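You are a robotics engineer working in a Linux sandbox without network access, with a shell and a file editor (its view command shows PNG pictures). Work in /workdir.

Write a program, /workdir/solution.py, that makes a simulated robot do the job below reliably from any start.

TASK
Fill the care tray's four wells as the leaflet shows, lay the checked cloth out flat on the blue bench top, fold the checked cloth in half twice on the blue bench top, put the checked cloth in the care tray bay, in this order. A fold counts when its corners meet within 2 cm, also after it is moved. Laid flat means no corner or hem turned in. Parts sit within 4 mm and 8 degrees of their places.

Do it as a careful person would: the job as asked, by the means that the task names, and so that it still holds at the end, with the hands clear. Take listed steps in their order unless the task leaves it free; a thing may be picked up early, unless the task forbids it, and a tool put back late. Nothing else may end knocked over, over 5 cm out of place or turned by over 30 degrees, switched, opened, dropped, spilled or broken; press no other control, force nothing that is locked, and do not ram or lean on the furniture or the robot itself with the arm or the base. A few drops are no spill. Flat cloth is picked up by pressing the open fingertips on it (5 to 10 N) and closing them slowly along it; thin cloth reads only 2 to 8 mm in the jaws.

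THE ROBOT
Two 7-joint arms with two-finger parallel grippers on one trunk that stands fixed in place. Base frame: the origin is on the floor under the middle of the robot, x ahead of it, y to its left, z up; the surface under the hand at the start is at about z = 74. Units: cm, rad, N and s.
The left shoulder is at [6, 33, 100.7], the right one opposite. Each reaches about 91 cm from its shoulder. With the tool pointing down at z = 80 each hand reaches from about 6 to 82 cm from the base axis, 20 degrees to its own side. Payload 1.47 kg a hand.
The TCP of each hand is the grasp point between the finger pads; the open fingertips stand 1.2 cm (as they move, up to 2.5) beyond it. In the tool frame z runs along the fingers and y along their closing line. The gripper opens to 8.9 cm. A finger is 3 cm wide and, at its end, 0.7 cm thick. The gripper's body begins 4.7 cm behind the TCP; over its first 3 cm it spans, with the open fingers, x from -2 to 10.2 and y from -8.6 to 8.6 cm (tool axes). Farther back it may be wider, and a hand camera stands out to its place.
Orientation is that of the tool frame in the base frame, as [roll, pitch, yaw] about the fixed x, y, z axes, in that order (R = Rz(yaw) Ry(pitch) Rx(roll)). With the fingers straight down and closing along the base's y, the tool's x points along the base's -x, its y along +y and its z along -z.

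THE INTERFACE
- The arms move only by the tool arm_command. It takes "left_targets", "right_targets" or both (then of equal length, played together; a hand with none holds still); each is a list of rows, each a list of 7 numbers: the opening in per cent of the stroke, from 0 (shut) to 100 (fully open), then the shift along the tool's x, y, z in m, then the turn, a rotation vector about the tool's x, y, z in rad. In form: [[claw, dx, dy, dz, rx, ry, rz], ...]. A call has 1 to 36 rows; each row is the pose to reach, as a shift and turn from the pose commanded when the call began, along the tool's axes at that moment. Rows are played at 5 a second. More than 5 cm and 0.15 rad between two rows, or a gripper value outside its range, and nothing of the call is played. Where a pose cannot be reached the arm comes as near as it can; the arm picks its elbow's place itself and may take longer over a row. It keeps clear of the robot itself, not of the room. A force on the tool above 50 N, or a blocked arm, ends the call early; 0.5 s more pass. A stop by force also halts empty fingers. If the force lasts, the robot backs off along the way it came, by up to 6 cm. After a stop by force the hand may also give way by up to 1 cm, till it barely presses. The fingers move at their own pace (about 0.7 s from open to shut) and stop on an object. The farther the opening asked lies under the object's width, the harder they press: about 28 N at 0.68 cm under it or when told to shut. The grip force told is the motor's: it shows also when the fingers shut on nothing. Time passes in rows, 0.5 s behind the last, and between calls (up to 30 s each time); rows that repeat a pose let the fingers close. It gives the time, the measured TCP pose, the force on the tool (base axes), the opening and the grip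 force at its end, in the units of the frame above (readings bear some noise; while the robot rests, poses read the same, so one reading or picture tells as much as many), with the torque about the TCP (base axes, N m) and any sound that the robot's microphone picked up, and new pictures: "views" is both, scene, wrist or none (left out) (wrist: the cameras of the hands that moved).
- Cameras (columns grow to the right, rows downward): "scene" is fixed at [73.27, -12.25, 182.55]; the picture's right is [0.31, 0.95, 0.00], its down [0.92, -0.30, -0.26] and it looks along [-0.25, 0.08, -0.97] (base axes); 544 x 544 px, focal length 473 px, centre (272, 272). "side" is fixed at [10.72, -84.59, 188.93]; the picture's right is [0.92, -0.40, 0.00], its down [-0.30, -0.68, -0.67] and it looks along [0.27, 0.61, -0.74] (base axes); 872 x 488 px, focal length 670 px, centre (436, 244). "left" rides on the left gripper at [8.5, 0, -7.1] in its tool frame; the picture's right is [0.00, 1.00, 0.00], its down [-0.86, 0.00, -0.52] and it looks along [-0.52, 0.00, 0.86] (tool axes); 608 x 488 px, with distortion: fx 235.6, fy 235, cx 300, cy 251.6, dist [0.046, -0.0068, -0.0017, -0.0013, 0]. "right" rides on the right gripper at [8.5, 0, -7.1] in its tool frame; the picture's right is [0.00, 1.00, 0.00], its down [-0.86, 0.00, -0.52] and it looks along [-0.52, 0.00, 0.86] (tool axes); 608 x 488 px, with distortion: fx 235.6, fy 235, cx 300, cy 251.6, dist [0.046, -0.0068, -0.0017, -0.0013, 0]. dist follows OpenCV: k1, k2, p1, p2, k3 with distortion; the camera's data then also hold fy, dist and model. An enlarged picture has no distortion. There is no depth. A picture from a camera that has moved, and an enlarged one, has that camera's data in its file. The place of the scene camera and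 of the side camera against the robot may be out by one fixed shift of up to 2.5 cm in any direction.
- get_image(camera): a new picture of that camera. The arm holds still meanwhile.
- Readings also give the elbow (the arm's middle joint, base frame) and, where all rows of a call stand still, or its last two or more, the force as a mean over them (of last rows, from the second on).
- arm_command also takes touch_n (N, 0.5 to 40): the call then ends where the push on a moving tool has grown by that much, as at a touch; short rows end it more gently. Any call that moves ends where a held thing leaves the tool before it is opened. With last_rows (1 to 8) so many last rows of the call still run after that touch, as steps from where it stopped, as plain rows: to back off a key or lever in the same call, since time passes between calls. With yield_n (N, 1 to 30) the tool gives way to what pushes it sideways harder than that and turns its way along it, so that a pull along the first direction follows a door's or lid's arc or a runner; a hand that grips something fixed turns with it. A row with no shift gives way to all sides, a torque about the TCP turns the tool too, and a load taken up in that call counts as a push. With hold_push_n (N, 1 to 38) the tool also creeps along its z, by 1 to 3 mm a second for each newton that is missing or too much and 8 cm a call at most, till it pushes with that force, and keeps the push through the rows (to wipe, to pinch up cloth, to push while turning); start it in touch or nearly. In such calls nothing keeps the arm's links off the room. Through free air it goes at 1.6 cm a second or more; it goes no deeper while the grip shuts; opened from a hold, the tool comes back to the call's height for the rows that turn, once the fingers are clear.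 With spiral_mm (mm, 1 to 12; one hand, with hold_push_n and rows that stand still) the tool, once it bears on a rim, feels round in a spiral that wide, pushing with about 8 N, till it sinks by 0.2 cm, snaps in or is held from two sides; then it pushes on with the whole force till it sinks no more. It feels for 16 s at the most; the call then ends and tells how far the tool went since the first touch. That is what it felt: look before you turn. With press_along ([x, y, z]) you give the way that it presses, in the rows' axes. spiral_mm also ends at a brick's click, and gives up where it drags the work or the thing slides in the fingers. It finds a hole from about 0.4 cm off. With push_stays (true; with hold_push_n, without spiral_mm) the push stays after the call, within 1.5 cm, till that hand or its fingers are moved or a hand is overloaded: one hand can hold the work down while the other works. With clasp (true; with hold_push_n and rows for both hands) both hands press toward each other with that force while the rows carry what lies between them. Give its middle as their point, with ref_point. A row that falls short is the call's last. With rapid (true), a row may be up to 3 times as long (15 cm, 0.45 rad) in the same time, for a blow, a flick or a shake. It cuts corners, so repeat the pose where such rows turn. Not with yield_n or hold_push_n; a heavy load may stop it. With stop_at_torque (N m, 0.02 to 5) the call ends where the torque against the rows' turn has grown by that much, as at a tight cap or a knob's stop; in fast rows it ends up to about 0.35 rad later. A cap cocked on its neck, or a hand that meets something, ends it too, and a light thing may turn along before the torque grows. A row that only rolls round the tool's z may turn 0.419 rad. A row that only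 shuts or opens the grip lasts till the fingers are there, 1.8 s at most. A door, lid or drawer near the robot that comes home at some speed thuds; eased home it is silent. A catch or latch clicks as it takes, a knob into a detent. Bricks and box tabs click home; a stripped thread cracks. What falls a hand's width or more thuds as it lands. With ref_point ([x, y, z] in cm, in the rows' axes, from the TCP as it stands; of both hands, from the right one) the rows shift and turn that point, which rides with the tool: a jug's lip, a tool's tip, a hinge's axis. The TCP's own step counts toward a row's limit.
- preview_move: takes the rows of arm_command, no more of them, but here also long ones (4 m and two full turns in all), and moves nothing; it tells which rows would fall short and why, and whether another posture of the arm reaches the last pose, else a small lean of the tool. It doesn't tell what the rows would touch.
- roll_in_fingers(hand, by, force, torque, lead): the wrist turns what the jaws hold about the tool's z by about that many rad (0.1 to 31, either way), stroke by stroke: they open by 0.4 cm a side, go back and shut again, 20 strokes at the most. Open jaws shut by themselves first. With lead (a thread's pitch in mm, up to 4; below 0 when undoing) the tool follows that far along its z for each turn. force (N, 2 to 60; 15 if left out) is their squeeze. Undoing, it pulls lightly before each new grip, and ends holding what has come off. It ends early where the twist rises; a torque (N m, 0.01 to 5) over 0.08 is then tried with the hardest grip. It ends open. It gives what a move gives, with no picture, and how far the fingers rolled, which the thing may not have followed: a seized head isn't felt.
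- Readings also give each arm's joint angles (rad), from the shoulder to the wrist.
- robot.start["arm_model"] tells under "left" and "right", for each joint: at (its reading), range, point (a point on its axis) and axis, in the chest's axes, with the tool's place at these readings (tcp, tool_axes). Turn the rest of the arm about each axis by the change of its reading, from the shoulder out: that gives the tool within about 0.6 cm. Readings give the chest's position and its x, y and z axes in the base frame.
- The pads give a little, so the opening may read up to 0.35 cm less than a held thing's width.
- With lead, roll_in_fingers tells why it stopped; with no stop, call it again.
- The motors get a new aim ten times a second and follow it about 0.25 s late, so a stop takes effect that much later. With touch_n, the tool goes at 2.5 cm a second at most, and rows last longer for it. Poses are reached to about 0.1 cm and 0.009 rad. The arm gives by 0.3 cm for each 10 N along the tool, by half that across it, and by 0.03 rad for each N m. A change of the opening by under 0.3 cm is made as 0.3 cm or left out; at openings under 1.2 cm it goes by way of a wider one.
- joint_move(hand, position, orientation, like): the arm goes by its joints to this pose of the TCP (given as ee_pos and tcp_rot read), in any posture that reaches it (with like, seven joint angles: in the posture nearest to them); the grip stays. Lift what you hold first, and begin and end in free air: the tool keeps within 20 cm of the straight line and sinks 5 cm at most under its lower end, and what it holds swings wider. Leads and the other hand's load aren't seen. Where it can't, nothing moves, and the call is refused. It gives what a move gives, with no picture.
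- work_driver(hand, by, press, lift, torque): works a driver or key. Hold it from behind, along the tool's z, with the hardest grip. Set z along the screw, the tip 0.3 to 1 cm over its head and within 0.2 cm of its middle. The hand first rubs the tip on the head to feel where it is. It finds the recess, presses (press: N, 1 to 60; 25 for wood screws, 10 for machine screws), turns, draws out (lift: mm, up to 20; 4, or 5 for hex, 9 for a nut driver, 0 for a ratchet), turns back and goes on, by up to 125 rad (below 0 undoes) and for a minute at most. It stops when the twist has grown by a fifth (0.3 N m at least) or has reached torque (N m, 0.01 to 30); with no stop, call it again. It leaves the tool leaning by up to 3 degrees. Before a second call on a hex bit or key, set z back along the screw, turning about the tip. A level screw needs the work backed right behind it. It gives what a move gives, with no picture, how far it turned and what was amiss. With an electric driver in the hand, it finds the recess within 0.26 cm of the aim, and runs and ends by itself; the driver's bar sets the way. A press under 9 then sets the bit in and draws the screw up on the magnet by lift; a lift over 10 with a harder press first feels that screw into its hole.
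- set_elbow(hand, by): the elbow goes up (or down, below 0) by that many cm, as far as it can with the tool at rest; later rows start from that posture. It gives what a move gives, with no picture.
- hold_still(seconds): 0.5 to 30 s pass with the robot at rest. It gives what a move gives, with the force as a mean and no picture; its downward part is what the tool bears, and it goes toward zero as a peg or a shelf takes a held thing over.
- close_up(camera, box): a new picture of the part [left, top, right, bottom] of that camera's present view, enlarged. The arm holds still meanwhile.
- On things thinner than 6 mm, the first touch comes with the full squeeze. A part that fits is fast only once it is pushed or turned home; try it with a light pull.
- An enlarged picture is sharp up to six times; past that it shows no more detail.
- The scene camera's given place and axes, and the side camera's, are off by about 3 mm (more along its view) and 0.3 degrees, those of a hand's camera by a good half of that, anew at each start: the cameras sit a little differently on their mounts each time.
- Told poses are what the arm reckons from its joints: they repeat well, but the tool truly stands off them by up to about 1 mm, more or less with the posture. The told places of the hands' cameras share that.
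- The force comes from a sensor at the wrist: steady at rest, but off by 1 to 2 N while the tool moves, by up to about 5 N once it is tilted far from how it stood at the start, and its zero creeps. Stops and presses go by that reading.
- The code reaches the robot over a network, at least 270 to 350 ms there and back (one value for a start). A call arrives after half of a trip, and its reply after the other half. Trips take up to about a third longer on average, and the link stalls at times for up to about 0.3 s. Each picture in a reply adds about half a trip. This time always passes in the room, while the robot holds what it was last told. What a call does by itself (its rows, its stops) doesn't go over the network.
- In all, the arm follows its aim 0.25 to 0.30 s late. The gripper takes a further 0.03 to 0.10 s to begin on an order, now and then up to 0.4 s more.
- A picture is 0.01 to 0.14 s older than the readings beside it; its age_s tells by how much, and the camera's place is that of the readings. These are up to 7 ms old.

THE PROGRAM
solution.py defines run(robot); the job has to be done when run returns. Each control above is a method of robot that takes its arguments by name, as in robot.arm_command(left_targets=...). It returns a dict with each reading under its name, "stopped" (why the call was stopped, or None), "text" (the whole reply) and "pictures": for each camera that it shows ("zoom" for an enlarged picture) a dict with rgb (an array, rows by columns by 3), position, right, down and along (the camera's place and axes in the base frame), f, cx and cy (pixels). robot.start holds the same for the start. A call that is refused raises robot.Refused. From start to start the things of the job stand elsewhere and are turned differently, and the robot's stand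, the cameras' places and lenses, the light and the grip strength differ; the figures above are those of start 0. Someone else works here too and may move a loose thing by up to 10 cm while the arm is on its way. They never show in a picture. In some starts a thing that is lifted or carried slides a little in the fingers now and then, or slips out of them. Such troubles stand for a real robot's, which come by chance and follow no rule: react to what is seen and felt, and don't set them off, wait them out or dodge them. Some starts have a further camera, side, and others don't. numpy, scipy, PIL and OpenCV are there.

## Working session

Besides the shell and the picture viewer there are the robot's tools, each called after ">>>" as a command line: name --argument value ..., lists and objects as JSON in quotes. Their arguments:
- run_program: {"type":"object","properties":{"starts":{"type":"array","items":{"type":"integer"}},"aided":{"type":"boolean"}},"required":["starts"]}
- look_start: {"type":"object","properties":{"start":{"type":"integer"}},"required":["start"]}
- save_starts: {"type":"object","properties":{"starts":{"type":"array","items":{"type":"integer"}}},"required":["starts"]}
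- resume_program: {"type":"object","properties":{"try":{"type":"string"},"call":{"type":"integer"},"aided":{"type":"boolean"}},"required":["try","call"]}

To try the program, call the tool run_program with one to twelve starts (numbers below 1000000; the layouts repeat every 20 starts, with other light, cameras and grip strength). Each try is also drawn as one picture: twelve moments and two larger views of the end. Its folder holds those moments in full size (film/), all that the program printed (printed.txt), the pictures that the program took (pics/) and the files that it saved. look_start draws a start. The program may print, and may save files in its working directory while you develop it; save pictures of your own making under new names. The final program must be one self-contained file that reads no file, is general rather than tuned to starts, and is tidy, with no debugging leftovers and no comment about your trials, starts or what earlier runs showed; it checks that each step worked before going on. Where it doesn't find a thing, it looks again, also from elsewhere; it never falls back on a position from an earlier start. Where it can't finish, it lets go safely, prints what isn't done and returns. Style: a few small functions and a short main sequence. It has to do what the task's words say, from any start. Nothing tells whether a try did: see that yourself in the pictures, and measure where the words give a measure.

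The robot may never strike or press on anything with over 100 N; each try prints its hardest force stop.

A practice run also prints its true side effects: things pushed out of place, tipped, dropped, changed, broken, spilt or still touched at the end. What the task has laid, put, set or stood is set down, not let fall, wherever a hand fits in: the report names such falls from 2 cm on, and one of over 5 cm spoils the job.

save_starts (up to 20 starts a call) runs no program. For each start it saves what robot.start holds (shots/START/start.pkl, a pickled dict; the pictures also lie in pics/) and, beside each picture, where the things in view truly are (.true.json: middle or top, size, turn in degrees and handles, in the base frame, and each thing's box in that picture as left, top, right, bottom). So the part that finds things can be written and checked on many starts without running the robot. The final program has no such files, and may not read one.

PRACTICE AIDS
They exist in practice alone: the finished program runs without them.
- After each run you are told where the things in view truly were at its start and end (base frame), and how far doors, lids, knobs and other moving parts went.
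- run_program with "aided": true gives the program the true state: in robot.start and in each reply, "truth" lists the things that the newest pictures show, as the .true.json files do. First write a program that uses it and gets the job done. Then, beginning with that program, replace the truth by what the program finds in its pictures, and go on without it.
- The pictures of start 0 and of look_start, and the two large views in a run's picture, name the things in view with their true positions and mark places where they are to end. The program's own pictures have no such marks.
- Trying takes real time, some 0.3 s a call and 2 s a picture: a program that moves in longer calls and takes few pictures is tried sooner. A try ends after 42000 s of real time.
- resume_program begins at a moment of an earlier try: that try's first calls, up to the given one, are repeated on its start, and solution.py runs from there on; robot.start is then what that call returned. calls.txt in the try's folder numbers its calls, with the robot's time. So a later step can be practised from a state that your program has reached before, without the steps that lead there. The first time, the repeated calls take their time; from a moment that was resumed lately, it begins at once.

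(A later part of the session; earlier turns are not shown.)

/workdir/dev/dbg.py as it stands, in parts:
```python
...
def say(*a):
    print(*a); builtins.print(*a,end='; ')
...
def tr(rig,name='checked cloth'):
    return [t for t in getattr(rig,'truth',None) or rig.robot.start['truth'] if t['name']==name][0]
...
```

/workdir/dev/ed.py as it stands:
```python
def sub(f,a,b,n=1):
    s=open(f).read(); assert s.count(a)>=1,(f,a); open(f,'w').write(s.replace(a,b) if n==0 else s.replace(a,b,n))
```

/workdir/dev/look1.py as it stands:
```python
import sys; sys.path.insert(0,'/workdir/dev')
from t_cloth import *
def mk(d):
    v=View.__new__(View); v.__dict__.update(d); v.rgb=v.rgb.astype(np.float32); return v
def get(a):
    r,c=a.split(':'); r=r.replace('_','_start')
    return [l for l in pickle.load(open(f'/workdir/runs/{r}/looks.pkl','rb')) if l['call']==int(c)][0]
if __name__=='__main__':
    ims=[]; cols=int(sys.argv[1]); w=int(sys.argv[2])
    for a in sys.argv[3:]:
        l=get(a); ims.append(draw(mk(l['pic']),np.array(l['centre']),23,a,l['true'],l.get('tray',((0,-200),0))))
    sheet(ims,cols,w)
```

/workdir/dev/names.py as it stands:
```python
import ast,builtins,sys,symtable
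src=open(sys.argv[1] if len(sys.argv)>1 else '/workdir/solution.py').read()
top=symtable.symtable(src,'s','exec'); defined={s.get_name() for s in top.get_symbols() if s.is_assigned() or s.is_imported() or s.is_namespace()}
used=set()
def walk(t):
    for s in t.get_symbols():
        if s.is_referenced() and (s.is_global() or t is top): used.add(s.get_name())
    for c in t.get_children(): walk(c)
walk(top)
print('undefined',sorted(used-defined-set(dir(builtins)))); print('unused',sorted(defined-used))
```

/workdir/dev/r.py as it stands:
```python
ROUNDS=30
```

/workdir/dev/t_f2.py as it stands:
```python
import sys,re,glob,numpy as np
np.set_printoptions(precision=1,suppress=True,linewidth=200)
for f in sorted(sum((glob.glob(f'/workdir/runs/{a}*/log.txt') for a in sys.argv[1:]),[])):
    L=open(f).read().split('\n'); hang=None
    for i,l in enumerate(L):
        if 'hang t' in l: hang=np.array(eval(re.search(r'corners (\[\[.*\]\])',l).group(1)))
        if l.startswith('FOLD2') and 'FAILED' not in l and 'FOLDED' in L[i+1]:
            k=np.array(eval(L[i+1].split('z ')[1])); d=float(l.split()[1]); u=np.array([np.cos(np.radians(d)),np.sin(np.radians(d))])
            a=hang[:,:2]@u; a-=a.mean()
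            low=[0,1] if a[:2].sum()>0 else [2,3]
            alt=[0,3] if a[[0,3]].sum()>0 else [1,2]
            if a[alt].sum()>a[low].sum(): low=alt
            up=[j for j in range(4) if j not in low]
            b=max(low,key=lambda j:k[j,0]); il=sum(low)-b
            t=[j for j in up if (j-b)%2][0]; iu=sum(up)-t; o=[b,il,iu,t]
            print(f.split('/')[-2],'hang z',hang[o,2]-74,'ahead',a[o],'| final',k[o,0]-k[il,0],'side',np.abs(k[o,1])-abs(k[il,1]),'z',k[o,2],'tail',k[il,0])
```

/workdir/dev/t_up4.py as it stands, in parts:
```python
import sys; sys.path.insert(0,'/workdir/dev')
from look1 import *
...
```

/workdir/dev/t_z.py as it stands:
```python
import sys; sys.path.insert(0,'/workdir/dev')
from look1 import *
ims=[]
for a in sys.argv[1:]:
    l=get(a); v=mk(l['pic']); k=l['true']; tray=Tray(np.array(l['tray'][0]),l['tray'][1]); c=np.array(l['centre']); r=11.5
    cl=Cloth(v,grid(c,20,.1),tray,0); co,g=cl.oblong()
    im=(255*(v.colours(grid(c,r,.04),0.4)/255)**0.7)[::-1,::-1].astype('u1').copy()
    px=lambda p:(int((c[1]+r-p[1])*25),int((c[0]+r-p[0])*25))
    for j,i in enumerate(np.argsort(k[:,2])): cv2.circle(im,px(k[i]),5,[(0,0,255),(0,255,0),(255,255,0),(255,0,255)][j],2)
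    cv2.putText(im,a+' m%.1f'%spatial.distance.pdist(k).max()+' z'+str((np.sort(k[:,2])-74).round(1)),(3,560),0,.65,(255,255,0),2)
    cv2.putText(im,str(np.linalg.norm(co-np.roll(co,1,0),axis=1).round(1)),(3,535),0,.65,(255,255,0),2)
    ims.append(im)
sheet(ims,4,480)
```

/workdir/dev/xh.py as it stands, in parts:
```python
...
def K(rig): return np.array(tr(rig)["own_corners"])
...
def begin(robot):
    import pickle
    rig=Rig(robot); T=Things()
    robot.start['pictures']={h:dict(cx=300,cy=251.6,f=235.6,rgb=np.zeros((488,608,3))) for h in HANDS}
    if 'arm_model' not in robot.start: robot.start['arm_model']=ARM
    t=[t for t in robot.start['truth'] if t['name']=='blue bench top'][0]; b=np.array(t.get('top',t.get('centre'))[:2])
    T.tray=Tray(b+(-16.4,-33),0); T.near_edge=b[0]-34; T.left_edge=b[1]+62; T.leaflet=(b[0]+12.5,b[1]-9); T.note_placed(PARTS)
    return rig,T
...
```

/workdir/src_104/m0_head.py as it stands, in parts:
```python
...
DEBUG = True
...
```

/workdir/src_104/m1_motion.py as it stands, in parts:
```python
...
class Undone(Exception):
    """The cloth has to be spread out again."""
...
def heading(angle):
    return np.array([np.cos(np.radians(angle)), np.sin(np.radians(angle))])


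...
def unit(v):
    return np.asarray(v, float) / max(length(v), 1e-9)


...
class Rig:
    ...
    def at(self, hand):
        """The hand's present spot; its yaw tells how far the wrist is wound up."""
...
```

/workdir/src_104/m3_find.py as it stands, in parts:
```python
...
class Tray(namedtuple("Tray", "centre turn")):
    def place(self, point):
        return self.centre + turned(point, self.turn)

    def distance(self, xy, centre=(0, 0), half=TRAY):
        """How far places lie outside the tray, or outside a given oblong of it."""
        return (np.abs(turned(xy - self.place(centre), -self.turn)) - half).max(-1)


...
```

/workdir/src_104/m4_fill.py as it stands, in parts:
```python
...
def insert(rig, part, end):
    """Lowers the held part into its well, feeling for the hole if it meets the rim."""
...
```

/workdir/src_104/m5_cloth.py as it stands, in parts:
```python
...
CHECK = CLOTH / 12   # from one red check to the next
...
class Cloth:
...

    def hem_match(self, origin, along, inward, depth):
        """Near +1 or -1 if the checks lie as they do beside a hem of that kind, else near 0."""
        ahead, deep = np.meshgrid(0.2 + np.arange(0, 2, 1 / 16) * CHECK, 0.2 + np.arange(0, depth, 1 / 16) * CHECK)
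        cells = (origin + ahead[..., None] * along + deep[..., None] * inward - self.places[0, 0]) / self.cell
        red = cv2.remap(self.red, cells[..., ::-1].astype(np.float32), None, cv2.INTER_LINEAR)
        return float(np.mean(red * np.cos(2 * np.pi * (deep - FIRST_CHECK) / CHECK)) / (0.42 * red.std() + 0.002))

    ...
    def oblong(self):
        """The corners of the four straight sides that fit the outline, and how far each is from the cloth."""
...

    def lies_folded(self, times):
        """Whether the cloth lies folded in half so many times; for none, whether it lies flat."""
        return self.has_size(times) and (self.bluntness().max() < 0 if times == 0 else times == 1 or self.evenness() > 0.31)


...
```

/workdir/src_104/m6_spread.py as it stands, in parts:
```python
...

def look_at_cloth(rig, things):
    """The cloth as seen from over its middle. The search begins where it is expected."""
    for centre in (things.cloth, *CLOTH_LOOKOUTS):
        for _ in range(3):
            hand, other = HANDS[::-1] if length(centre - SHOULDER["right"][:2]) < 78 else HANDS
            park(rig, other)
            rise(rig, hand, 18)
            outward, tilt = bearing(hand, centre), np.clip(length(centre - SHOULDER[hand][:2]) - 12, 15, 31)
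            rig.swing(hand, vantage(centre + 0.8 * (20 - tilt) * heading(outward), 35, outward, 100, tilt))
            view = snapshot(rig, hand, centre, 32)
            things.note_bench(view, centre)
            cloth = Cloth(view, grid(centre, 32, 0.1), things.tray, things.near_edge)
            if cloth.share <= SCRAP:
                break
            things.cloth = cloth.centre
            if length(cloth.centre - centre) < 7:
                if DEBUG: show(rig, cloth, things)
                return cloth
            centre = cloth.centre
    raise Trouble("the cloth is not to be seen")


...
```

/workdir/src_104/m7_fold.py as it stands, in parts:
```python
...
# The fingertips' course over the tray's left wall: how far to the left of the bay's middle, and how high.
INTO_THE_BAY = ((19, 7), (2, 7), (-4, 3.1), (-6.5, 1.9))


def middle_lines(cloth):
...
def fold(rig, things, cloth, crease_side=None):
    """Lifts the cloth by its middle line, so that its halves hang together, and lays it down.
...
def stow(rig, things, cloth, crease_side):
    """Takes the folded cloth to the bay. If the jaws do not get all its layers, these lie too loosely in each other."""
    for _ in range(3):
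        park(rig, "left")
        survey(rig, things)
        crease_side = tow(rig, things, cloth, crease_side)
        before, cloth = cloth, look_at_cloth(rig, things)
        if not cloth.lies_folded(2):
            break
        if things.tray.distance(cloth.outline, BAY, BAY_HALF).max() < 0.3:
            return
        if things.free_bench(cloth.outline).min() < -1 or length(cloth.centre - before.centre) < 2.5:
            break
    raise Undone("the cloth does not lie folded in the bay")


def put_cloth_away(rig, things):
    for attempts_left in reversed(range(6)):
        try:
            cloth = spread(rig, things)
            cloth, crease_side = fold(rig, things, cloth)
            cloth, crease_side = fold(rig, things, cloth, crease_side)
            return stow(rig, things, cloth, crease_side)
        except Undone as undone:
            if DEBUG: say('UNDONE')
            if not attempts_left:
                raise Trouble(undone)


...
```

```bash
cd /workdir && cat > /tmp/e1.py <<'EOF'
import sys; sys.path.insert(0,'/workdir/dev')
from ed import sub
f='src/m5_cloth.py'
sub(f,'''    def hem_match(self, origin''','''    def checks(self, origin, along, inward, ahead, deep):
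        """The redness at a grid of distances along and inward from a place."""
        cells = (origin + ahead[..., None] * along + deep[..., None] * inward - self.places[0, 0]) / self.cell
        return cv2.remap(self.red, cells[..., ::-1].astype(np.float32), None, cv2.INTER_LINEAR)

    def hem_match(self, origin''')
sub(f,'''        cells = (origin + ahead[..., None] * along + deep[..., None] * inward - self.places[0, 0]) / self.cell
        red = cv2.remap(self.red, cells[..., ::-1].astype(np.float32), None, cv2.INTER_LINEAR)
''','''        red = self.checks(origin, along, inward, ahead, deep)
''')
sub(f,'''    def lies_folded(self''','''    def corner_flaw(self, crease_side):
        """How much the checks in the corners away from the crease differ from those one period farther in,
        as they do where the top layer falls short of the others or curls up."""
        corners, flaws = self.oblong()[0], []
        ahead, deep = np.meshgrid(*[np.arange(0.5, 3, 0.1)] * 2)
        for i in np.argsort(corners @ heading(crease_side))[:2]:
            sides = unit(corners[i - 1] - corners[i]), unit(corners[i - 3] - corners[i])
            outer, inner = (self.checks(corners[i], *sides, ahead + shift, deep + shift) for shift in (0, CHECK))
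            flaws.append(np.abs(outer - inner)[ahead + deep < 3.45].mean())
        return max(flaws) / self.red[self.depth > 1].std()

    def lies_folded(self''')
f='src/m6_spread.py'
sub(f,'''def look_at_cloth(rig, things):
    """The cloth as seen from over its middle. The search''','''def look_at_cloth(rig, things, beyond=0):
    """The cloth as seen from above, or from so much farther out. The search''')
sub(f,'centre + 0.8 * (20 - tilt) * heading(outward)','centre + (beyond + 0.8 * (20 - tilt)) * heading(outward)')
EOF
python3 /tmp/e1.py; cat > dev/x41.py <<'EOF'
def cc(*a): pass
def st(rig,tag):
    k=K(rig); say('\n'+tag,k[3]-[0,0,74],'partner',k[np.argsort(np.linalg.norm(k-k[3],axis=1))[1]]-k[3],'all',np.round(spatial.distance.pdist(k).max(),1))
def run(robot):
    rig,T=begin(robot); T.cloth=K(rig)[:,:2].mean(0)
    cloth=look_at_cloth(rig,T)
    cloth,side=fold(rig,T,cloth); st(rig,'f1'); say(cloth.corner_flaw(side)*100)
    cloth,side=fold(rig,T,cloth,side); st(rig,'f2'); say(cloth.corner_flaw(side)*100)
    for b in (8,14,20):
        c=look_at_cloth(rig,T,b); say(b,c.corner_flaw(side)*100,rig.at('right'),c.oblong()[1])
EOF
dev/xb.sh dev/x41.py
```

```text
(no output)
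```

>>> resume_program --try "104_start149" --call 379 --aided true

```text
start 149: the program ran to its end; ended at 1036 s after 47 calls; force stops 0; side effects: none; picture: runs/106_start149/film.png
truly, at the start (base frame, cm): flax oil bottle middle [70.5, -28.9, 78.9], turned -106.0 degrees; wax tin middle [72.2, -10.5, 75.7], turned -6.0 degrees; scouring salt jar middle [61.4, -11.1, 77.5], turned -177.0 degrees; pot brush middle [69.2, -43.8, 77.5], turned 105.0 degrees; checked cloth middle [55.7, 36.2, 75.7], its own corners [[48.5, 40.3, 74.1], [44.8, 31.4, 75.0], [59.8, 41.4, 77.7], [57.6, 47.1, 74.1]], 23% lying open; blue bench top top [68.0, 5.0, 74.0], turned -90.0 degrees; care tray bay top [48.5, -28.0, 74.6], turned -90.0 degrees; care tray middle [51.6, -28.0, 75.4], turned -90.0 degrees
truly, at the end (base frame, cm): flax oil bottle middle [62.2, -19.8, 80.3], turned -38.0 degrees; wax tin middle [62.1, -25.2, 77.1], turned 138.0 degrees; scouring salt jar middle [62.1, -31.1, 78.9], turned 42.0 degrees; pot brush middle [62.0, -36.2, 78.9], turned 104.0 degrees; checked cloth middle [52.0, 12.2, 74.4], its own corners [[61.8, 5.9, 74.1], [61.0, 5.6, 74.1], [60.3, 5.1, 74.1], [59.6, 6.4, 76.6]], 27% lying open; blue bench top top [68.0, 5.0, 74.0], turned -90.0 degrees; care tray bay top [48.2, -28.0, 74.6], turned -90.0 degrees
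2: 102% FOLD1 120; 20: 52% (1.6) 
f1 [74.1, 12.6, 2.2] partner [1.6, 0.1, -2.1] all 34.0; 11.699999809265137; FOLD2 195; 41: 27% (2.3) 
f2 [59.6, 6.4, 2.6] partner [0.7, -1.3, -2.5] all 3.4; 105.4000015258789; 43: 27% (2.3) 8 105.80000305175781 [49.8, 10.3, 35.0, 44.9, 100.0, 21.9, 21.9] [0.3, 0.3, 0.8, 0.0]; 45: 27% (2.3) 14 108.19999694824219 [54.0, 14.6, 35.0, 44.9, 100.0, 22.1, 21.9] [0.2, 0.2, 0.8, 0.1]; 47: 27% (2.3) 20 108.0 [58.1, 18.8, 35.0, 44.8, 100.0, 21.9, 21.9] [0.4, 0.2, 0.7, 0.1];
```

```bash
cd /workdir && cat > /tmp/e1.py <<'EOF'
import sys; sys.path.insert(0,'/workdir/dev')
from ed import sub
f='src/m7_fold.py'
sub(f,'''    for attempts_left in reversed(range(6)):
''','''    for attempt in range(ATTEMPTS):
''')
sub(f,'''            return stow(rig''','''            if DEBUG: say('FLAW %.2f' % cloth.corner_flaw(crease_side))
            flaw = look_at_cloth(rig, things, beyond=16).corner_flaw(crease_side)
            if DEBUG: say('%.2f' % flaw, 'z', np.ptp(np.array(tr(rig)['own_corners'])[:, 2]).round(1))
            if flaw > 0.6 + 0.05 * attempt:
                raise Undone("the corners of the folded cloth do not meet")
            return stow(rig''')
sub(f,'if not attempts_left:','if attempt == ATTEMPTS - 1:')
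sub(f,'''INTO_THE_BAY = ((19, 7), (2, 7), (-4, 3.1), (-6.5, 1.9))
''','''INTO_THE_BAY = ((19, 7), (2, 7), (-4, 3.1), (-6.5, 1.9))
ATTEMPTS = 7         # how often the cloth is spread and folded at most
''')
sub(f,'''        if not cloth.lies_folded(2):
            break
''','''        if DEBUG: say('FLAW %.2f' % cloth.corner_flaw(crease_side))
        if not cloth.lies_folded(2) or cloth.corner_flaw(crease_side) > 0.8:
            break
''')
EOF
python3 /tmp/e1.py; echo "ROUNDS=36" > dev/r.py; ./mk.sh src/m[0-7]*.py dev/dbg.py dev/r.py; python3 dev/names.py; rm -rf src_107; cp -r src src_107
```

```text
undefined ['a', 'h', 'rig', 'xy']
unused ['HIGH', 'fz', 'run', 'top']
```

>>> run_program --starts '[152,153,154,155,156,157,158,159,125,128,130,178]' --aided true

```text
start 152: the program ran to its end; ended at 1039 s after 405 calls; force stops 0; side effects: none; picture: runs/107_start152/film.png
truly, at the start (base frame, cm): flax oil bottle middle [68.7, -9.5, 78.9], turned 19.0 degrees; wax tin middle [58.5, 9.5, 75.7], turned 89.0 degrees; scouring salt jar middle [51.5, 5.1, 77.5], turned -132.0 degrees; pot brush middle [69.7, -21.5, 77.5], turned 146.0 degrees; checked cloth middle [61.8, 43.9, 75.7], its own corners [[56.5, 47.3, 74.1], [48.9, 40.7, 74.7], [69.8, 44.6, 74.1], [68.5, 54.7, 74.1]], 31% lying open; blue bench top top [63.0, 10.0, 74.0], turned -90.0 degrees; care tray bay top [43.5, -23.0, 74.6], turned -90.0 degrees; care tray middle [46.6, -23.0, 75.4], turned -90.0 degrees
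truly, at the end (base frame, cm): flax oil bottle middle [57.5, -14.6, 80.3], turned 26.0 degrees; wax tin middle [57.5, -20.3, 77.1], turned 10.0 degrees; scouring salt jar middle [57.5, -25.9, 78.9], turned -132.0 degrees; pot brush middle [57.6, -31.2, 78.9], turned 146.0 degrees; checked cloth middle [43.4, -22.9, 75.0], its own corners [[51.2, -15.1, 74.7], [50.5, -14.5, 74.7], [51.6, -14.7, 75.1], [51.3, -15.4, 75.2]], 27% lying open; blue bench top top [63.0, 10.0, 74.0], turned -90.0 degrees; care tray bay top [43.6, -22.9, 74.6], turned -90.0 degrees; care tray middle [46.6, -22.9, 75.4], turned -90.0 degrees
SPIRAL flax oil bottle; RETRY flax oil bottle 67.5; filled 91 213.5; 98: 33% TIP 90; 117: 37% HEM 0; 134: 78% HEM 0; 152: 95% WIPE 6; 163: 101% WIPE 2; 174: 102% FOLD1 120; 193: 52% (1.0) FOLD2 195; 214: 26% (1.3) FLAW 0.98; 216: 26% (1.3) 1.03 z 0.5; UNDONE; 218: 26% (1.3) HEM FAILED 180; 234: 24% (2.3) TIP 90; 255: 31% (1.6) EDGE 180; 273: 56% EDGE 180; 291: 64% HEM 0; 309: 95% WIPE 6; 320: 101% WIPE 2; 331: 101% FOLD1 120; 350: 52% (0.9) FOLD2 195; 371: 27% (1.5) FLAW 0.37; 373: 27% (1.5) 0.48 z 0.5; TOW 0.48; 387: 26% (1.2) FLAW 0.15; SEATED 4;

start 153: the program ran to its end; ended at 640 s after 265 calls; force stops 0; side effects: none; picture: runs/107_start153/film.png
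truly, at the start (base frame, cm): flax oil bottle middle [73.5, -32.8, 78.9], turned -6.0 degrees; wax tin middle [67.4, -1.1, 75.7], turned -171.0 degrees; scouring salt jar middle [57.5, 4.4, 77.5], turned -148.0 degrees; pot brush middle [74.3, -18.9, 77.5], turned -163.0 degrees; checked cloth middle [59.9, 40.5, 75.8], its own corners [[54.8, 44.2, 74.1], [47.3, 38.9, 74.8], [66.5, 37.4, 74.1], [67.4, 50.1, 74.2]], 29% lying open; blue bench top top [68.0, 10.0, 74.0], turned -90.0 degrees; care tray bay top [48.6, -23.0, 74.6], turned -90.0 degrees; care tray middle [51.6, -23.0, 75.4], turned -90.0 degrees
truly, at the end (base frame, cm): flax oil bottle middle [62.5, -14.8, 80.3], turned -8.0 degrees; wax tin middle [62.4, -20.3, 77.1], turned 152.0 degrees; scouring salt jar middle [62.4, -25.8, 78.9], turned -153.0 degrees; pot brush middle [62.4, -31.1, 78.9], turned -164.0 degrees; checked cloth middle [48.3, -22.6, 75.0], its own corners [[56.4, -14.5, 75.7], [55.8, -14.1, 75.3], [55.7, -14.0, 75.1], [55.5, -14.5, 74.7]], 26% lying open; blue bench top top [68.0, 10.0, 74.0], turned -90.0 degrees; care tray bay top [48.6, -23.0, 74.6], turned -90.0 degrees; care tray middle [51.6, -23.0, 75.4], turned -90.0 degrees
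RETRY scouring salt jar 99.3; filled 86 187.9; 93: 29% TIP 90; 112: 34% EDGE 0; 132: 44% EDGE 0; 150: 48% HEM 180; 168: 93% WIPE 6; 179: 101% WIPE 2; 190: 102% FOLD1 120; 209: 53% (0.6) FOLD2 195; 230: 27% (1.3) FLAW 0.32; 232: 27% (1.3) 0.40 z 0.9; TOW 0.49; 247: 27% (0.9) FLAW 0.36; SEATED 4;

start 154: the program ran to its end; ended at 626 s after 250 calls; force stops 0; side effects: none; picture: runs/107_start154/film.png
truly, at the start (base frame, cm): flax oil bottle middle [65.8, -35.6, 78.9], turned -26.0 degrees; wax tin middle [60.5, -18.3, 75.7], turned -52.0 degrees; scouring salt jar middle [64.8, -49.4, 77.5], turned 51.0 degrees; pot brush middle [66.2, -27.4, 77.5], turned -119.0 degrees; checked cloth middle [49.0, 21.6, 75.9], its own corners [[45.1, 26.1, 74.1], [38.6, 19.4, 75.3], [56.1, 23.6, 74.1], [57.4, 30.6, 74.2]], 24% lying open; blue bench top top [58.0, -5.0, 74.0], turned -90.0 degrees; care tray bay top [38.5, -38.0, 74.6], turned -90.0 degrees
truly, at the end (base frame, cm): flax oil bottle middle [52.7, -29.8, 80.3], turned -24.0 degrees; wax tin middle [52.7, -35.4, 77.1], turned 152.0 degrees; scouring salt jar middle [52.6, -41.1, 78.9], turned 46.0 degrees; pot brush middle [52.5, -46.1, 78.9], turned 15.0 degrees; checked cloth middle [38.3, -37.6, 75.0], its own corners [[30.8, -30.0, 74.7], [31.2, -29.0, 74.7], [30.8, -29.1, 74.7], [30.7, -29.4, 75.2]], 26% lying open; blue bench top top [58.0, -5.0, 74.0], turned -90.0 degrees; care tray bay top [38.7, -37.9, 74.6], turned -91.0 degrees; care tray middle [41.7, -37.9, 75.4], turned -91.0 degrees
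SPIRAL scouring salt jar; filled 71 167.4; 81: 25% TIP 90; 100: 37% EDGE 180; 118: 72% HEM 180; 136: 84% HEM 0; 154: 94% WIPE 6; 165: 103% WIPE 2; 176: 103% FOLD1 240; 195: 52% (0.4) FOLD2 195; 216: 27% (1.4) FLAW 0.12; 218: 27% (1.4) 0.24 z 0.3; TOW 0.51; 232: 27% (1.1) FLAW 0.50; SEATED 4;

start 155: the program ran to its end; ended at 1251 s after 508 calls; force stops 0; side effects: none; picture: runs/107_start155/film.png
truly, at the start (base frame, cm): flax oil bottle middle [71.7, -16.9, 78.9], turned -38.0 degrees; wax tin middle [71.6, 1.9, 75.7], turned -160.0 degrees; scouring salt jar middle [73.5, -24.1, 77.5], turned -94.0 degrees; pot brush middle [73.0, -32.9, 77.5], turned -25.0 degrees; checked cloth middle [54.7, 46.0, 75.8], its own corners [[47.7, 47.4, 74.1], [45.6, 38.4, 74.8], [60.8, 50.8, 74.1], [57.3, 58.5, 74.3]], 27% lying open; blue bench top top [68.0, 10.0, 74.0], turned -90.0 degrees; care tray bay top [48.5, -23.0, 74.6], turned -90.0 degrees; pizza box lid flap middle [55.0, -94.5, 74.1], turned to 0.0 degrees (shut 90.0, open 0.0)
truly, at the end (base frame, cm): flax oil bottle middle [62.3, -14.1, 80.3], turned -44.0 degrees; wax tin middle [62.0, -19.8, 77.1], turned -119.0 degrees; scouring salt jar middle [61.9, -25.4, 78.9], turned -91.0 degrees; pot brush middle [61.6, -30.5, 78.9], turned -25.0 degrees; checked cloth middle [47.8, -21.7, 75.0], its own corners [[56.1, -13.8, 74.8], [55.9, -13.7, 74.9], [56.3, -13.9, 75.2], [56.1, -14.4, 74.7]], 26% lying open; blue bench top top [68.0, 10.0, 74.0], turned -90.0 degrees; care tray bay top [48.0, -21.9, 74.6], turned -92.0 degrees; care tray middle [51.1, -22.0, 75.4], turned -92.0 degrees
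truly, parts that move: pizza box lid flap turns from 90 (shut) to 0 (open) degrees: 0 at the start, 0 to 0 on the way, 0 at the end
SPIRAL wax tin; filled 69 151.7; 76: 28% TIP 90; 93: 44% EDGE 180; 113: 61% HEM 0; 130: 98% WIPE 6; 141: 100% WIPE 2; 152: 101% FOLD1 120; 171: 52% (0.3) FOLD2 FAILED 195; 188: 49% (0.3) UNDONE; 190: 49% (0.3) HEM 180; 210: 44% HEM 0; 227: 76% HEM 180; 245: 94% WIPE 6; 256: 101% WIPE 2; 267: 101% MEND 1.6; 294: 99% WIPE 4; 305: 101% WIPE 2; 316: 101% MEND 1.5; 333: 95% WIPE 4; 344: 101% WIPE 2; 355: 101% FLIP 180; 372: 91% WIPE 6; 383: 91% WIPE 2; 394: 92% HEM 0; 411: 100% WIPE 6; 422: 102% WIPE 2; 433: 102% FOLD1 120; 452: 52% (0.6) FOLD2 195; 473: 26% (1.3) FLAW 0.10; 475: 27% (1.3) 0.09 z 0.2; TOW 0.48; 490: 26% (0.7) FLAW 0.09; SEATED 4;

start 156: the program ran to its end; ended at 533 s after 228 calls; force stops 0; side effects: none; picture: runs/107_start156/film.png
truly, at the start (base frame, cm): flax oil bottle middle [62.7, -53.4, 78.9], turned -92.0 degrees; wax tin middle [70.2, -21.3, 75.7], turned -35.0 degrees; scouring salt jar middle [73.4, -40.7, 77.5], turned 75.0 degrees; pot brush middle [71.9, -33.2, 77.5], turned 45.0 degrees; checked cloth middle [55.4, 29.1, 75.6], its own corners [[51.5, 32.3, 74.1], [43.6, 29.0, 75.2], [61.8, 28.1, 74.1], [64.4, 37.7, 74.3]], 27% lying open; blue bench top top [68.0, -5.0, 74.0], turned -90.0 degrees; care tray bay top [48.5, -38.0, 74.6], turned -90.0 degrees
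truly, at the end (base frame, cm): flax oil bottle middle [62.5, -29.8, 80.3], turned -92.0 degrees; wax tin middle [62.5, -35.3, 77.1], turned -125.0 degrees; scouring salt jar middle [62.5, -41.0, 78.9], turned 72.0 degrees; pot brush middle [62.5, -46.1, 78.9], turned 35.0 degrees; checked cloth middle [48.7, -37.8, 75.0], its own corners [[56.9, -29.8, 75.3], [56.5, -29.7, 75.1], [56.3, -29.6, 74.9], [56.3, -30.2, 74.7]], 27% lying open; blue bench top top [68.0, -5.0, 74.0], turned -90.0 degrees; care tray bay top [48.5, -38.0, 74.6], turned -90.0 degrees; care tray middle [51.6, -38.0, 75.4], turned -90.0 degrees
filled 68 134.8; 75: 27% TIP 70; 94: 40% EDGE 180; 114: 48% HEM 0; 131: 94% WIPE 6; 142: 101% WIPE 2; 153: 101% FOLD1 120; 172: 53% (0.5) FOLD2 195; 193: 27% (1.8) FLAW 0.36; 195: 27% (1.8) 0.35 z 0.4; TOW 0.47; 210: 27% (0.7) FLAW 0.34; SEATED 4;

start 157: the program ran to its end; ended at 643 s after 270 calls; force stops 0; side effects: none; picture: runs/107_start157/film.png
truly, at the start (base frame, cm): flax oil bottle middle [67.9, -46.8, 78.9], turned -32.0 degrees; wax tin middle [68.1, -21.4, 75.7], turned -21.0 degrees; scouring salt jar middle [67.8, -31.3, 77.5], turned -122.0 degrees; pot brush middle [67.3, -1.7, 77.5], turned -2.0 degrees; checked cloth middle [48.3, 26.1, 75.8], its own corners [[45.8, 30.2, 74.1], [37.9, 27.8, 75.6], [54.4, 24.2, 74.1], [57.2, 31.8, 74.1]], 24% lying open; blue bench top top [63.0, 0.0, 74.0], turned -90.0 degrees; care tray bay top [43.5, -33.0, 74.6], turned -90.0 degrees
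truly, at the end (base frame, cm): flax oil bottle middle [57.5, -24.6, 80.3], turned -29.0 degrees; wax tin middle [57.5, -30.3, 77.1], turned -21.0 degrees; scouring salt jar middle [57.6, -35.9, 78.9], turned -124.0 degrees; pot brush middle [57.5, -41.1, 78.9], turned 1.0 degrees; checked cloth middle [43.7, -32.4, 75.0], its own corners [[51.9, -24.6, 74.9], [51.4, -24.9, 75.6], [51.8, -24.8, 74.7], [51.4, -24.3, 74.8]], 24% lying open; blue bench top top [63.0, 0.0, 74.0], turned -90.0 degrees; care tray bay top [43.5, -33.0, 74.6], turned -90.0 degrees; care tray middle [46.6, -33.0, 75.4], turned -90.0 degrees
filled 68 137.3; 78: 25% TIP 90; 99: 27% TIP 90; 120: 32% EDGE 0; 138: 67% HEM 180; 156: 93% WIPE 6; 167: 100% WIPE 2; 178: 100% FOLD1 120; 197: 51% (2.8) FOLD2 FAILED 195; 214: 50% (2.7) FOLD2 195; 235: 26% (0.9) FLAW 0.47; 237: 27% (0.9) 0.52 z 1.0; TOW 0.43; 252: 26% (0.6) FLAW 0.29; SEATED 4;

start 158: the program ran to its end; ended at 1722 s after 634 calls; force stops 0; side effects: none; picture: runs/107_start158/film.png
truly, at the start (base frame, cm): flax oil bottle middle [55.9, -57.5, 78.9], turned 161.0 degrees; wax tin middle [53.2, -23.1, 75.7], turned 21.0 degrees; scouring salt jar middle [59.1, -49.4, 77.5], turned -178.0 degrees; pot brush middle [61.5, -9.0, 77.5], turned -175.0 degrees; checked cloth middle [41.6, 27.5, 75.8], its own corners [[38.5, 32.4, 74.1], [30.9, 29.7, 75.2], [48.1, 27.5, 74.9], [52.6, 33.6, 74.1]], 25% lying open; blue bench top top [53.0, -10.0, 74.0], turned -90.0 degrees; care tray bay top [33.6, -43.0, 74.6], turned -90.0 degrees; care tray middle [36.6, -43.0, 75.4], turned -90.0 degrees; leaflet middle [75.7, -46.7, 87.3], turned -90.0 degrees
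truly, at the end (base frame, cm): flax oil bottle middle [47.4, -34.8, 80.3], turned 155.0 degrees; wax tin middle [47.4, -40.2, 77.1], turned -21.0 degrees; scouring salt jar middle [47.5, -46.0, 78.9], turned 179.0 degrees; pot brush middle [47.4, -51.4, 78.9], turned -172.0 degrees; checked cloth middle [50.3, 4.4, 74.2], its own corners [[66.6, 21.9, 74.2], [66.8, -11.3, 75.3], [33.9, -13.2, 74.1], [33.4, 20.2, 75.0]], 99% lying open; blue bench top top [53.0, -10.0, 74.0], turned -90.0 degrees; care tray bay top [33.5, -43.0, 74.6], turned -90.0 degrees; care tray middle [36.6, -43.0, 75.4], turned -90.0 degrees; leaflet middle [75.7, -46.7, 87.3], turned -90.0 degrees
RETRY flax oil bottle 55.7; SPIRAL flax oil bottle; filled 96 215.3; 106: 26% TIP 90; 127: 32% EDGE 0; 145: 63% HEM 180; 163: 96% WIPE 6; 174: 99% WIPE 2; 185: 100% FOLD1 240; 204: 51% (0.5) FOLD2 195; 225: 27% (1.9) FLAW 0.81; 227: 27% (1.9) 0.86 z 0.2; UNDONE; 229: 27% (1.9) TIP 90; 250: 25% NOPLAN; 254: 25% TIP 90; 273: 39% EDGE 0; 291: 51% HEM 180; 309: 87% WIPE 6; 320: 94% HEM 0; 337: 93% WIPE 6; 348: 101% WIPE 2; 359: 101% FOLD1 240; 378: 51% (2.8) FOLD2 FAILED 195; 395: 49% (2.9) UNDONE; 397: 49% (2.9) HEM 180; 417: 47% (3.0) TIP 90; 435: 34% EDGE 0; 455: 57% EDGE 0; 475: 56% HEM 180; 492: 94% WIPE 6; 503: 98% WIPE 2; 514: 99% FOLD1 240; 533: 52% (1.1) UNDONE; 535: 51% (1.1) HEM 0; 555: 49% TIP 90; 575: 36% EDGE 0; 593: 63% HEM 180; 610: 91% WIPE 6; 621: 100% WIPE 2; 632: 101% TROUBLE debug cap;

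start 159: the program ran to its end; ended at 828 s after 325 calls; force stops 0; side effects: none; picture: runs/107_start159/film.png
truly, at the start (base frame, cm): flax oil bottle middle [61.1, -17.9, 78.9], turned -168.0 degrees; wax tin middle [51.5, 2.6, 75.7], turned -166.0 degrees; scouring salt jar middle [61.1, -25.7, 77.5], turned 122.0 degrees; pot brush middle [60.5, -9.2, 77.5], turned 4.0 degrees; checked cloth middle [50.3, 42.5, 75.8], its own corners [[46.0, 46.9, 74.1], [38.4, 42.2, 75.3], [55.3, 41.6, 74.1], [60.0, 50.5, 74.6]], 26% lying open; blue bench top top [58.0, 10.0, 74.0], turned -90.0 degrees; care tray bay top [38.6, -23.0, 74.6], turned -90.0 degrees; pizza box lid flap middle [45.0, -94.4, 74.1], turned to 0.0 degrees (shut 90.0, open 0.0)
truly, at the end (base frame, cm): flax oil bottle middle [52.4, -14.7, 80.3], turned -163.0 degrees; wax tin middle [52.4, -20.2, 77.1], turned -145.0 degrees; scouring salt jar middle [52.5, -25.9, 78.9], turned 44.0 degrees; pot brush middle [52.4, -31.3, 78.9], turned -81.0 degrees; checked cloth middle [38.6, -22.7, 75.0], its own corners [[46.9, -15.2, 76.2], [46.8, -14.6, 75.1], [46.6, -14.6, 74.8], [46.5, -15.2, 74.7]], 26% lying open; blue bench top top [58.0, 10.0, 74.0], turned -90.0 degrees; care tray bay top [38.5, -23.0, 74.6], turned -90.0 degrees; care tray middle [41.6, -23.0, 75.4], turned -90.0 degrees
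truly, parts that move: pizza box lid flap turns from 90 (shut) to 0 (open) degrees: 0 at the start, 0 to 0 on the way, 0 at the end
SPIRAL wax tin; filled 69 138.4; 76: 27% TIP 90; 95: 40% TIP FAILED 90; 112: 41% TIP 90; 135: 23% TIP 90; 154: 39% EDGE 180; 172: 69% EDGE 0; 190: 87% WIPE 6; 201: 94% WIPE 2; 212: 94% HEM 165; 229: 99% WIPE 6; 240: 102% WIPE 2; 251: 102% FOLD1 120; 270: 52% (0.4) FOLD2 195; 291: 26% (1.5) FLAW 0.29; 293: 27% (1.5) 0.35 z 1.3; TOW 0.43; 307: 26% (0.7) FLAW 0.26; SEATED 4;

start 125: the program ran to its end; ended at 964 s after 384 calls; force stops 0; side effects: none; picture: runs/107_start125/film.png
truly, at the start (base frame, cm): flax oil bottle middle [76.1, -35.3, 78.9], turned -162.0 degrees; wax tin middle [69.3, -23.1, 75.7], turned -96.0 degrees; scouring salt jar middle [61.2, -20.7, 77.5], turned -159.0 degrees; pot brush middle [75.3, -47.6, 77.5], turned -82.0 degrees; checked cloth middle [62.7, 27.3, 75.7], its own corners [[57.9, 33.8, 74.1], [50.0, 25.6, 74.9], [71.4, 27.6, 74.1], [69.3, 39.1, 74.1]], 31% lying open; blue bench top top [68.0, -10.0, 74.0], turned -90.0 degrees; care tray bay top [48.5, -43.0, 74.6], turned -90.0 degrees; care tray middle [51.6, -43.0, 75.4], turned -90.0 degrees
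truly, at the end (base frame, cm): flax oil bottle middle [62.4, -34.8, 80.3], turned -158.0 degrees; wax tin middle [62.4, -40.4, 77.1], turned -119.0 degrees; scouring salt jar middle [62.4, -45.9, 78.9], turned -115.0 degrees; pot brush middle [62.3, -51.1, 78.9], turned -81.0 degrees; checked cloth middle [48.4, -42.4, 75.0], its own corners [[56.2, -34.4, 74.9], [56.0, -34.8, 74.7], [56.8, -34.8, 75.2], [56.4, -34.4, 75.1]], 27% lying open; blue bench top top [68.0, -10.0, 74.0], turned -90.0 degrees; care tray bay top [48.5, -43.0, 74.6], turned -90.0 degrees; care tray middle [51.6, -43.0, 75.4], turned -90.0 degrees
RETRY scouring salt jar 98.6; filled 87 185.1; 94: 32% TIP 70; 111: 44% EDGE FAILED 0; 129: 39% HEM 0; 146: 57% HEM 180; 164: 88% WIPE 6; 175: 99% WIPE 2; 186: 100% FOLD1 120; 205: 51% (0.7) FOLD2 195; 226: 28% (4.6) UNDONE; 228: 28% (4.6) TIP 70; 249: 33% HEM 180; 269: 42% HEM 0; 287: 93% WIPE 6; 298: 99% WIPE 2; 309: 100% FOLD1 120; 328: 51% (0.3) FOLD2 195; 349: 26% (1.1) FLAW 0.13; 351: 27% (1.1) 0.13 z 0.4; TOW 0.44; 366: 26% (0.8) FLAW 0.19; SEATED 4;

start 128: the program ran to its end; ended at 1727 s after 628 calls; force stops 0; side effects: none; picture: runs/107_start128/film.png
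truly, at the start (base frame, cm): flax oil bottle middle [76.1, -24.0, 78.9], turned 114.0 degrees; wax tin middle [75.5, -46.4, 75.7], turned 88.0 degrees; scouring salt jar middle [76.5, -32.6, 77.5], turned 84.0 degrees; pot brush middle [61.5, -3.1, 77.5], turned 11.0 degrees; checked cloth middle [58.5, 41.4, 75.8], its own corners [[53.7, 42.2, 74.1], [49.6, 36.0, 75.1], [64.9, 45.5, 74.1], [60.3, 53.4, 74.1]], 26% lying open; blue bench top top [73.0, 0.0, 74.0], turned -90.0 degrees; care tray bay top [53.5, -33.0, 74.6], turned -90.0 degrees; care tray middle [56.6, -33.0, 75.4], turned -90.0 degrees
truly, at the end (base frame, cm): flax oil bottle middle [67.5, -25.0, 80.3], turned 26.0 degrees; wax tin middle [67.5, -30.4, 77.1], turned 169.0 degrees; scouring salt jar middle [67.4, -36.1, 78.9], turned 143.0 degrees; pot brush middle [67.4, -41.4, 78.9], turned 12.0 degrees; checked cloth middle [60.4, 9.0, 74.3], its own corners [[78.9, 10.7, 74.4], [78.0, 10.3, 74.5], [49.5, -6.6, 74.2], [50.0, -6.0, 74.1]], 51% lying open; blue bench top top [73.0, 0.0, 74.0], turned -90.0 degrees; care tray bay top [53.5, -33.0, 74.6], turned -91.0 degrees; care tray middle [56.6, -33.0, 75.4], turned -91.0 degrees
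SPIRAL flax oil bottle; filled 69 166.1; 76: 28% TIP 70; 93: 33% EDGE 0; 111: 55% HEM 180; 129: 93% WIPE 6; 140: 99% WIPE 2; 151: 100% FOLD1 120; 170: 51% (0.5) FOLD2 195; 191: 26% (1.3) FLAW 0.72; 193: 26% (1.3) 0.95 z 0.2; UNDONE; 195: 26% (1.3) HEM 180; 215: 30% (3.5) TIP 70; 235: 42% HEM 0; 254: 54% TIP 70; 274: 33% EDGE 0; 292: 56% HEM 180; 310: 92% WIPE 6; 321: 99% WIPE 2; 332: 100% FOLD1 120; 351: 52% (1.3) FOLD2 195; 372: 26% (1.3) FLAW 1.07; 374: 27% (1.3) 1.00 z 0.8; UNDONE; 376: 26% (1.3) HEM 180; 396: 29% TIP 70; 414: 34% EDGE 0; 432: 56% HEM -30; 450: 92% WIPE 6; 461: 95% WIPE 2; 472: 97% EDGE 180; 490: 87% TIP 250; 509: 41% EDGE 0; 529: 43% HEM 180; 549: 52% EDGE 180; 567: 80% HEM 0; 585: 94% WIPE 6; 596: 100% WIPE 2; 607: 101% FOLD1 120; 626: 52% (1.0) TROUBLE debug cap;

start 130: the program ran to its end; ended at 594 s after 245 calls; force stops 0; side effects: none; picture: runs/107_start130/film.png
truly, at the start (base frame, cm): flax oil bottle middle [71.7, -32.0, 78.9], turned 9.0 degrees; wax tin middle [76.9, -11.2, 75.7], turned -89.0 degrees; scouring salt jar middle [66.7, -9.6, 77.5], turned 69.0 degrees; pot brush middle [56.8, -16.6, 77.5], turned 94.0 degrees; checked cloth middle [61.8, 29.6, 75.7], its own corners [[56.7, 32.2, 74.1], [50.5, 26.9, 75.0], [67.8, 32.3, 74.4], [66.9, 39.3, 74.1]], 26% lying open; blue bench top top [68.0, -5.0, 74.0], turned -90.0 degrees; care tray bay top [48.5, -38.0, 74.6], turned -90.0 degrees; care tray middle [51.6, -38.0, 75.4], turned -90.0 degrees
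truly, at the end (base frame, cm): flax oil bottle middle [62.5, -29.6, 80.3], turned 8.0 degrees; wax tin middle [62.6, -35.2, 77.1], turned -36.0 degrees; scouring salt jar middle [62.5, -40.9, 78.9], turned 67.0 degrees; pot brush middle [62.5, -46.2, 78.9], turned 127.0 degrees; checked cloth middle [48.6, -37.3, 75.0], its own corners [[56.3, -29.1, 74.8], [56.4, -29.8, 74.7], [56.9, -29.4, 75.1], [56.6, -29.1, 75.0]], 27% lying open; blue bench top top [68.0, -5.0, 74.0], turned -90.0 degrees; care tray bay top [48.5, -38.0, 74.6], turned -90.0 degrees; care tray middle [51.6, -38.0, 75.4], turned -90.0 degrees
filled 68 141.4; 75: 27% TIP 70; 94: 49% EDGE 0; 112: 79% HEM 180; 130: 76% HEM 180; 148: 90% WIPE 6; 159: 100% WIPE 2; 170: 100% FOLD1 120; 189: 52% (0.5) FOLD2 195; 210: 27% (1.7) FLAW 0.29; 212: 27% (1.7) 0.28 z 0.4; TOW 0.44; 227: 26% (0.7) FLAW 0.17; SEATED 4;

start 178: the program ran to its end; ended at 554 s after 234 calls; force stops 0; side effects: none; picture: runs/107_start178/film.png
truly, at the start (base frame, cm): flax oil bottle middle [55.9, -57.5, 78.9], turned 161.0 degrees; wax tin middle [53.2, -23.2, 75.7], turned 21.0 degrees; scouring salt jar middle [59.1, -49.4, 77.5], turned -178.0 degrees; pot brush middle [61.5, -9.0, 77.5], turned -175.0 degrees; checked cloth middle [41.7, 27.5, 75.8], its own corners [[38.5, 32.4, 74.1], [30.9, 29.7, 75.2], [48.1, 27.5, 74.9], [52.6, 33.6, 74.1]], 25% lying open; blue bench top top [53.0, -10.0, 74.0], turned -90.0 degrees; care tray bay top [33.5, -43.0, 74.6], turned -90.0 degrees; care tray middle [36.6, -43.0, 75.4], turned -90.0 degrees; leaflet middle [75.7, -46.7, 87.3], turned -90.0 degrees
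truly, at the end (base frame, cm): flax oil bottle middle [47.5, -34.8, 80.3], turned 147.0 degrees; wax tin middle [47.5, -40.2, 77.1], turned -21.0 degrees; scouring salt jar middle [47.5, -46.0, 78.9], turned -171.0 degrees; pot brush middle [47.6, -51.3, 78.9], turned -177.0 degrees; checked cloth middle [33.3, -42.4, 75.0], its own corners [[25.8, -34.0, 74.9], [26.0, -33.6, 75.0], [25.6, -33.8, 75.2], [25.6, -34.5, 74.7]], 26% lying open; blue bench top top [53.0, -10.0, 74.0], turned -90.0 degrees; care tray bay top [33.5, -43.0, 74.6], turned -90.0 degrees; care tray middle [36.6, -43.0, 75.4], turned -90.0 degrees; leaflet middle [75.7, -46.7, 87.3], turned -90.0 degrees
filled 72 145.6; 82: 26% TIP 90; 103: 32% EDGE 0; 121: 80% HEM 180; 138: 97% WIPE 6; 149: 101% WIPE 2; 160: 101% FOLD1 240; 179: 52% (0.2) FOLD2 195; 200: 27% (1.7) FLAW 0.13; 202: 27% (1.7) 0.13 z 0.5; TOW 0.55; 216: 26% (1.0) FLAW 0.13; SEATED 4;
```

```bash
cd /workdir; python3 dev/t_z.py 107_152:216 107_128:193 107_128:374 107_158:227 107_157:237 107_152:373 107_125:226 107_159:293; python3 dev/t_f2.py 107
```

```text
107_start125 hang z [2.7 2.8 0.1 2.9] ahead [ 0.9  0.2 -1.2  0.1] | final [ 0.5  0.  -3.6 -0.2] side [-0.2  0.  -2.4 -0.1] z [0.1 0.3 0.1 0.4] tail -4.8
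107_start125 hang z [3.6 3.1 3.2 3.9] ahead [ 0.8  0.6 -0.6 -0.8] | final [1.1 0.  0.1 0.5] side [-0.2  0.   0.4  0.7] z [0.1 0.3 0.5 0.5] tail -4.3
107_start128 hang z [2.8 2.3 2.  3.5] ahead [ 1.7  1.4 -1.3 -1.8] | final [ 0.1  0.  -0.6  0.6] side [0.2 0.  0.9 1.1] z [0.1 0.2 0.3 0.3] tail -4.6
107_start128 hang z [3.7 3.8 3.9 5.2] ahead [ 1.   0.2  0.  -1.3] | final [0.5 0.  0.2 0.8] side [0.4 0.  1.2 0. ] z [0.1 0.6 0.8 0.9] tail -3.3
107_start130 hang z [3.1 2.1 2.5 3.2] ahead [ 2.   0.6 -0.8 -1.9] | final [1.7 0.  0.2 0.6] side [0.1 0.  0.3 0.7] z [0.1 0.2 0.3 0.5] tail -5.1
107_start152 hang z [2.2 1.9 1.7 3.3] ahead [ 1.4  0.4 -0.8 -1.1] | final [ 0.5  0.  -0.3  0.9] side [-0.4  0.   0.4  0.8] z [0.1 0.3 0.4 0.6] tail -5.5
107_start152 hang z [3.2 3.  3.4 4.6] ahead [ 1.3  0.9 -1.  -1.2] | final [0.9 0.  0.4 1.2] side [0.8 0.  1.2 0.9] z [0.1 0.1 0.5 0.6] tail -4.0
107_start153 hang z [4.  3.5 3.9 4.9] ahead [ 3.   0.9 -1.1 -2.9] | final [0.9 0.  0.1 0.6] side [-0.2  0.   0.3  1. ] z [0.1 0.4 0.6 1. ] tail -3.7
107_start154 hang z [4.  3.4 3.7 4.5] ahead [ 1.7  1.6 -1.2 -2.1] | final [1.4 0.  0.3 0.6] side [0.3 0.  0.7 0.5] z [0.1 0.1 0.1 0.4] tail -4.0
107_start155 hang z [4.  3.2 3.  3.6] ahead [ 1.5  0.6 -0.8 -1.4] | final [ 1.   0.  -0.3  0. ] side [ 0.   0.  -0.1  0.3] z [0.1 0.1 0.2 0.3] tail -4.1
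107_start156 hang z [2.9 1.9 2.3 3. ] ahead [ 2.4  0.5 -1.3 -1.7] | final [1.8 0.  0.2 0.6] side [0.2 0.  0.2 0.9] z [0.1 0.2 0.3 0.5] tail -5.5
107_start157 hang z [3.2 2.8 3.2 3.8] ahead [ 1.1  0.9 -0.5 -1.5] | final [0.9 0.  0.3 0.9] side [0.2 0.  0.5 0.2] z [0.1 0.1 0.2 1.1] tail -4.3
107_start158 hang z [3.8 2.1 2.4 4.1] ahead [ 2.1  0.2 -1.  -1.3] | final [1.8 0.  0.2 1.3] side [0.3 0.  0.2 0.7] z [0.1 0.1 0.1 0.3] tail -5.2
107_start159 hang z [4.1 3.1 3.2 4.3] ahead [ 1.3  0.5 -0.3 -1.5] | final [1.6 0.  0.1 0.8] side [-0.1  0.   0.3  0.5] z [0.1 0.1 0.3 1.4] tail -4.4
107_start178 hang z [3.  2.2 2.1 2.8] ahead [ 0.3  0.2  0.1 -0.5] | final [ 1.1  0.  -0.5 -0.4] side [ 0.1  0.  -0.3  0.2] z [0.1 0.3 0.4 0.6] tail -5.0
```

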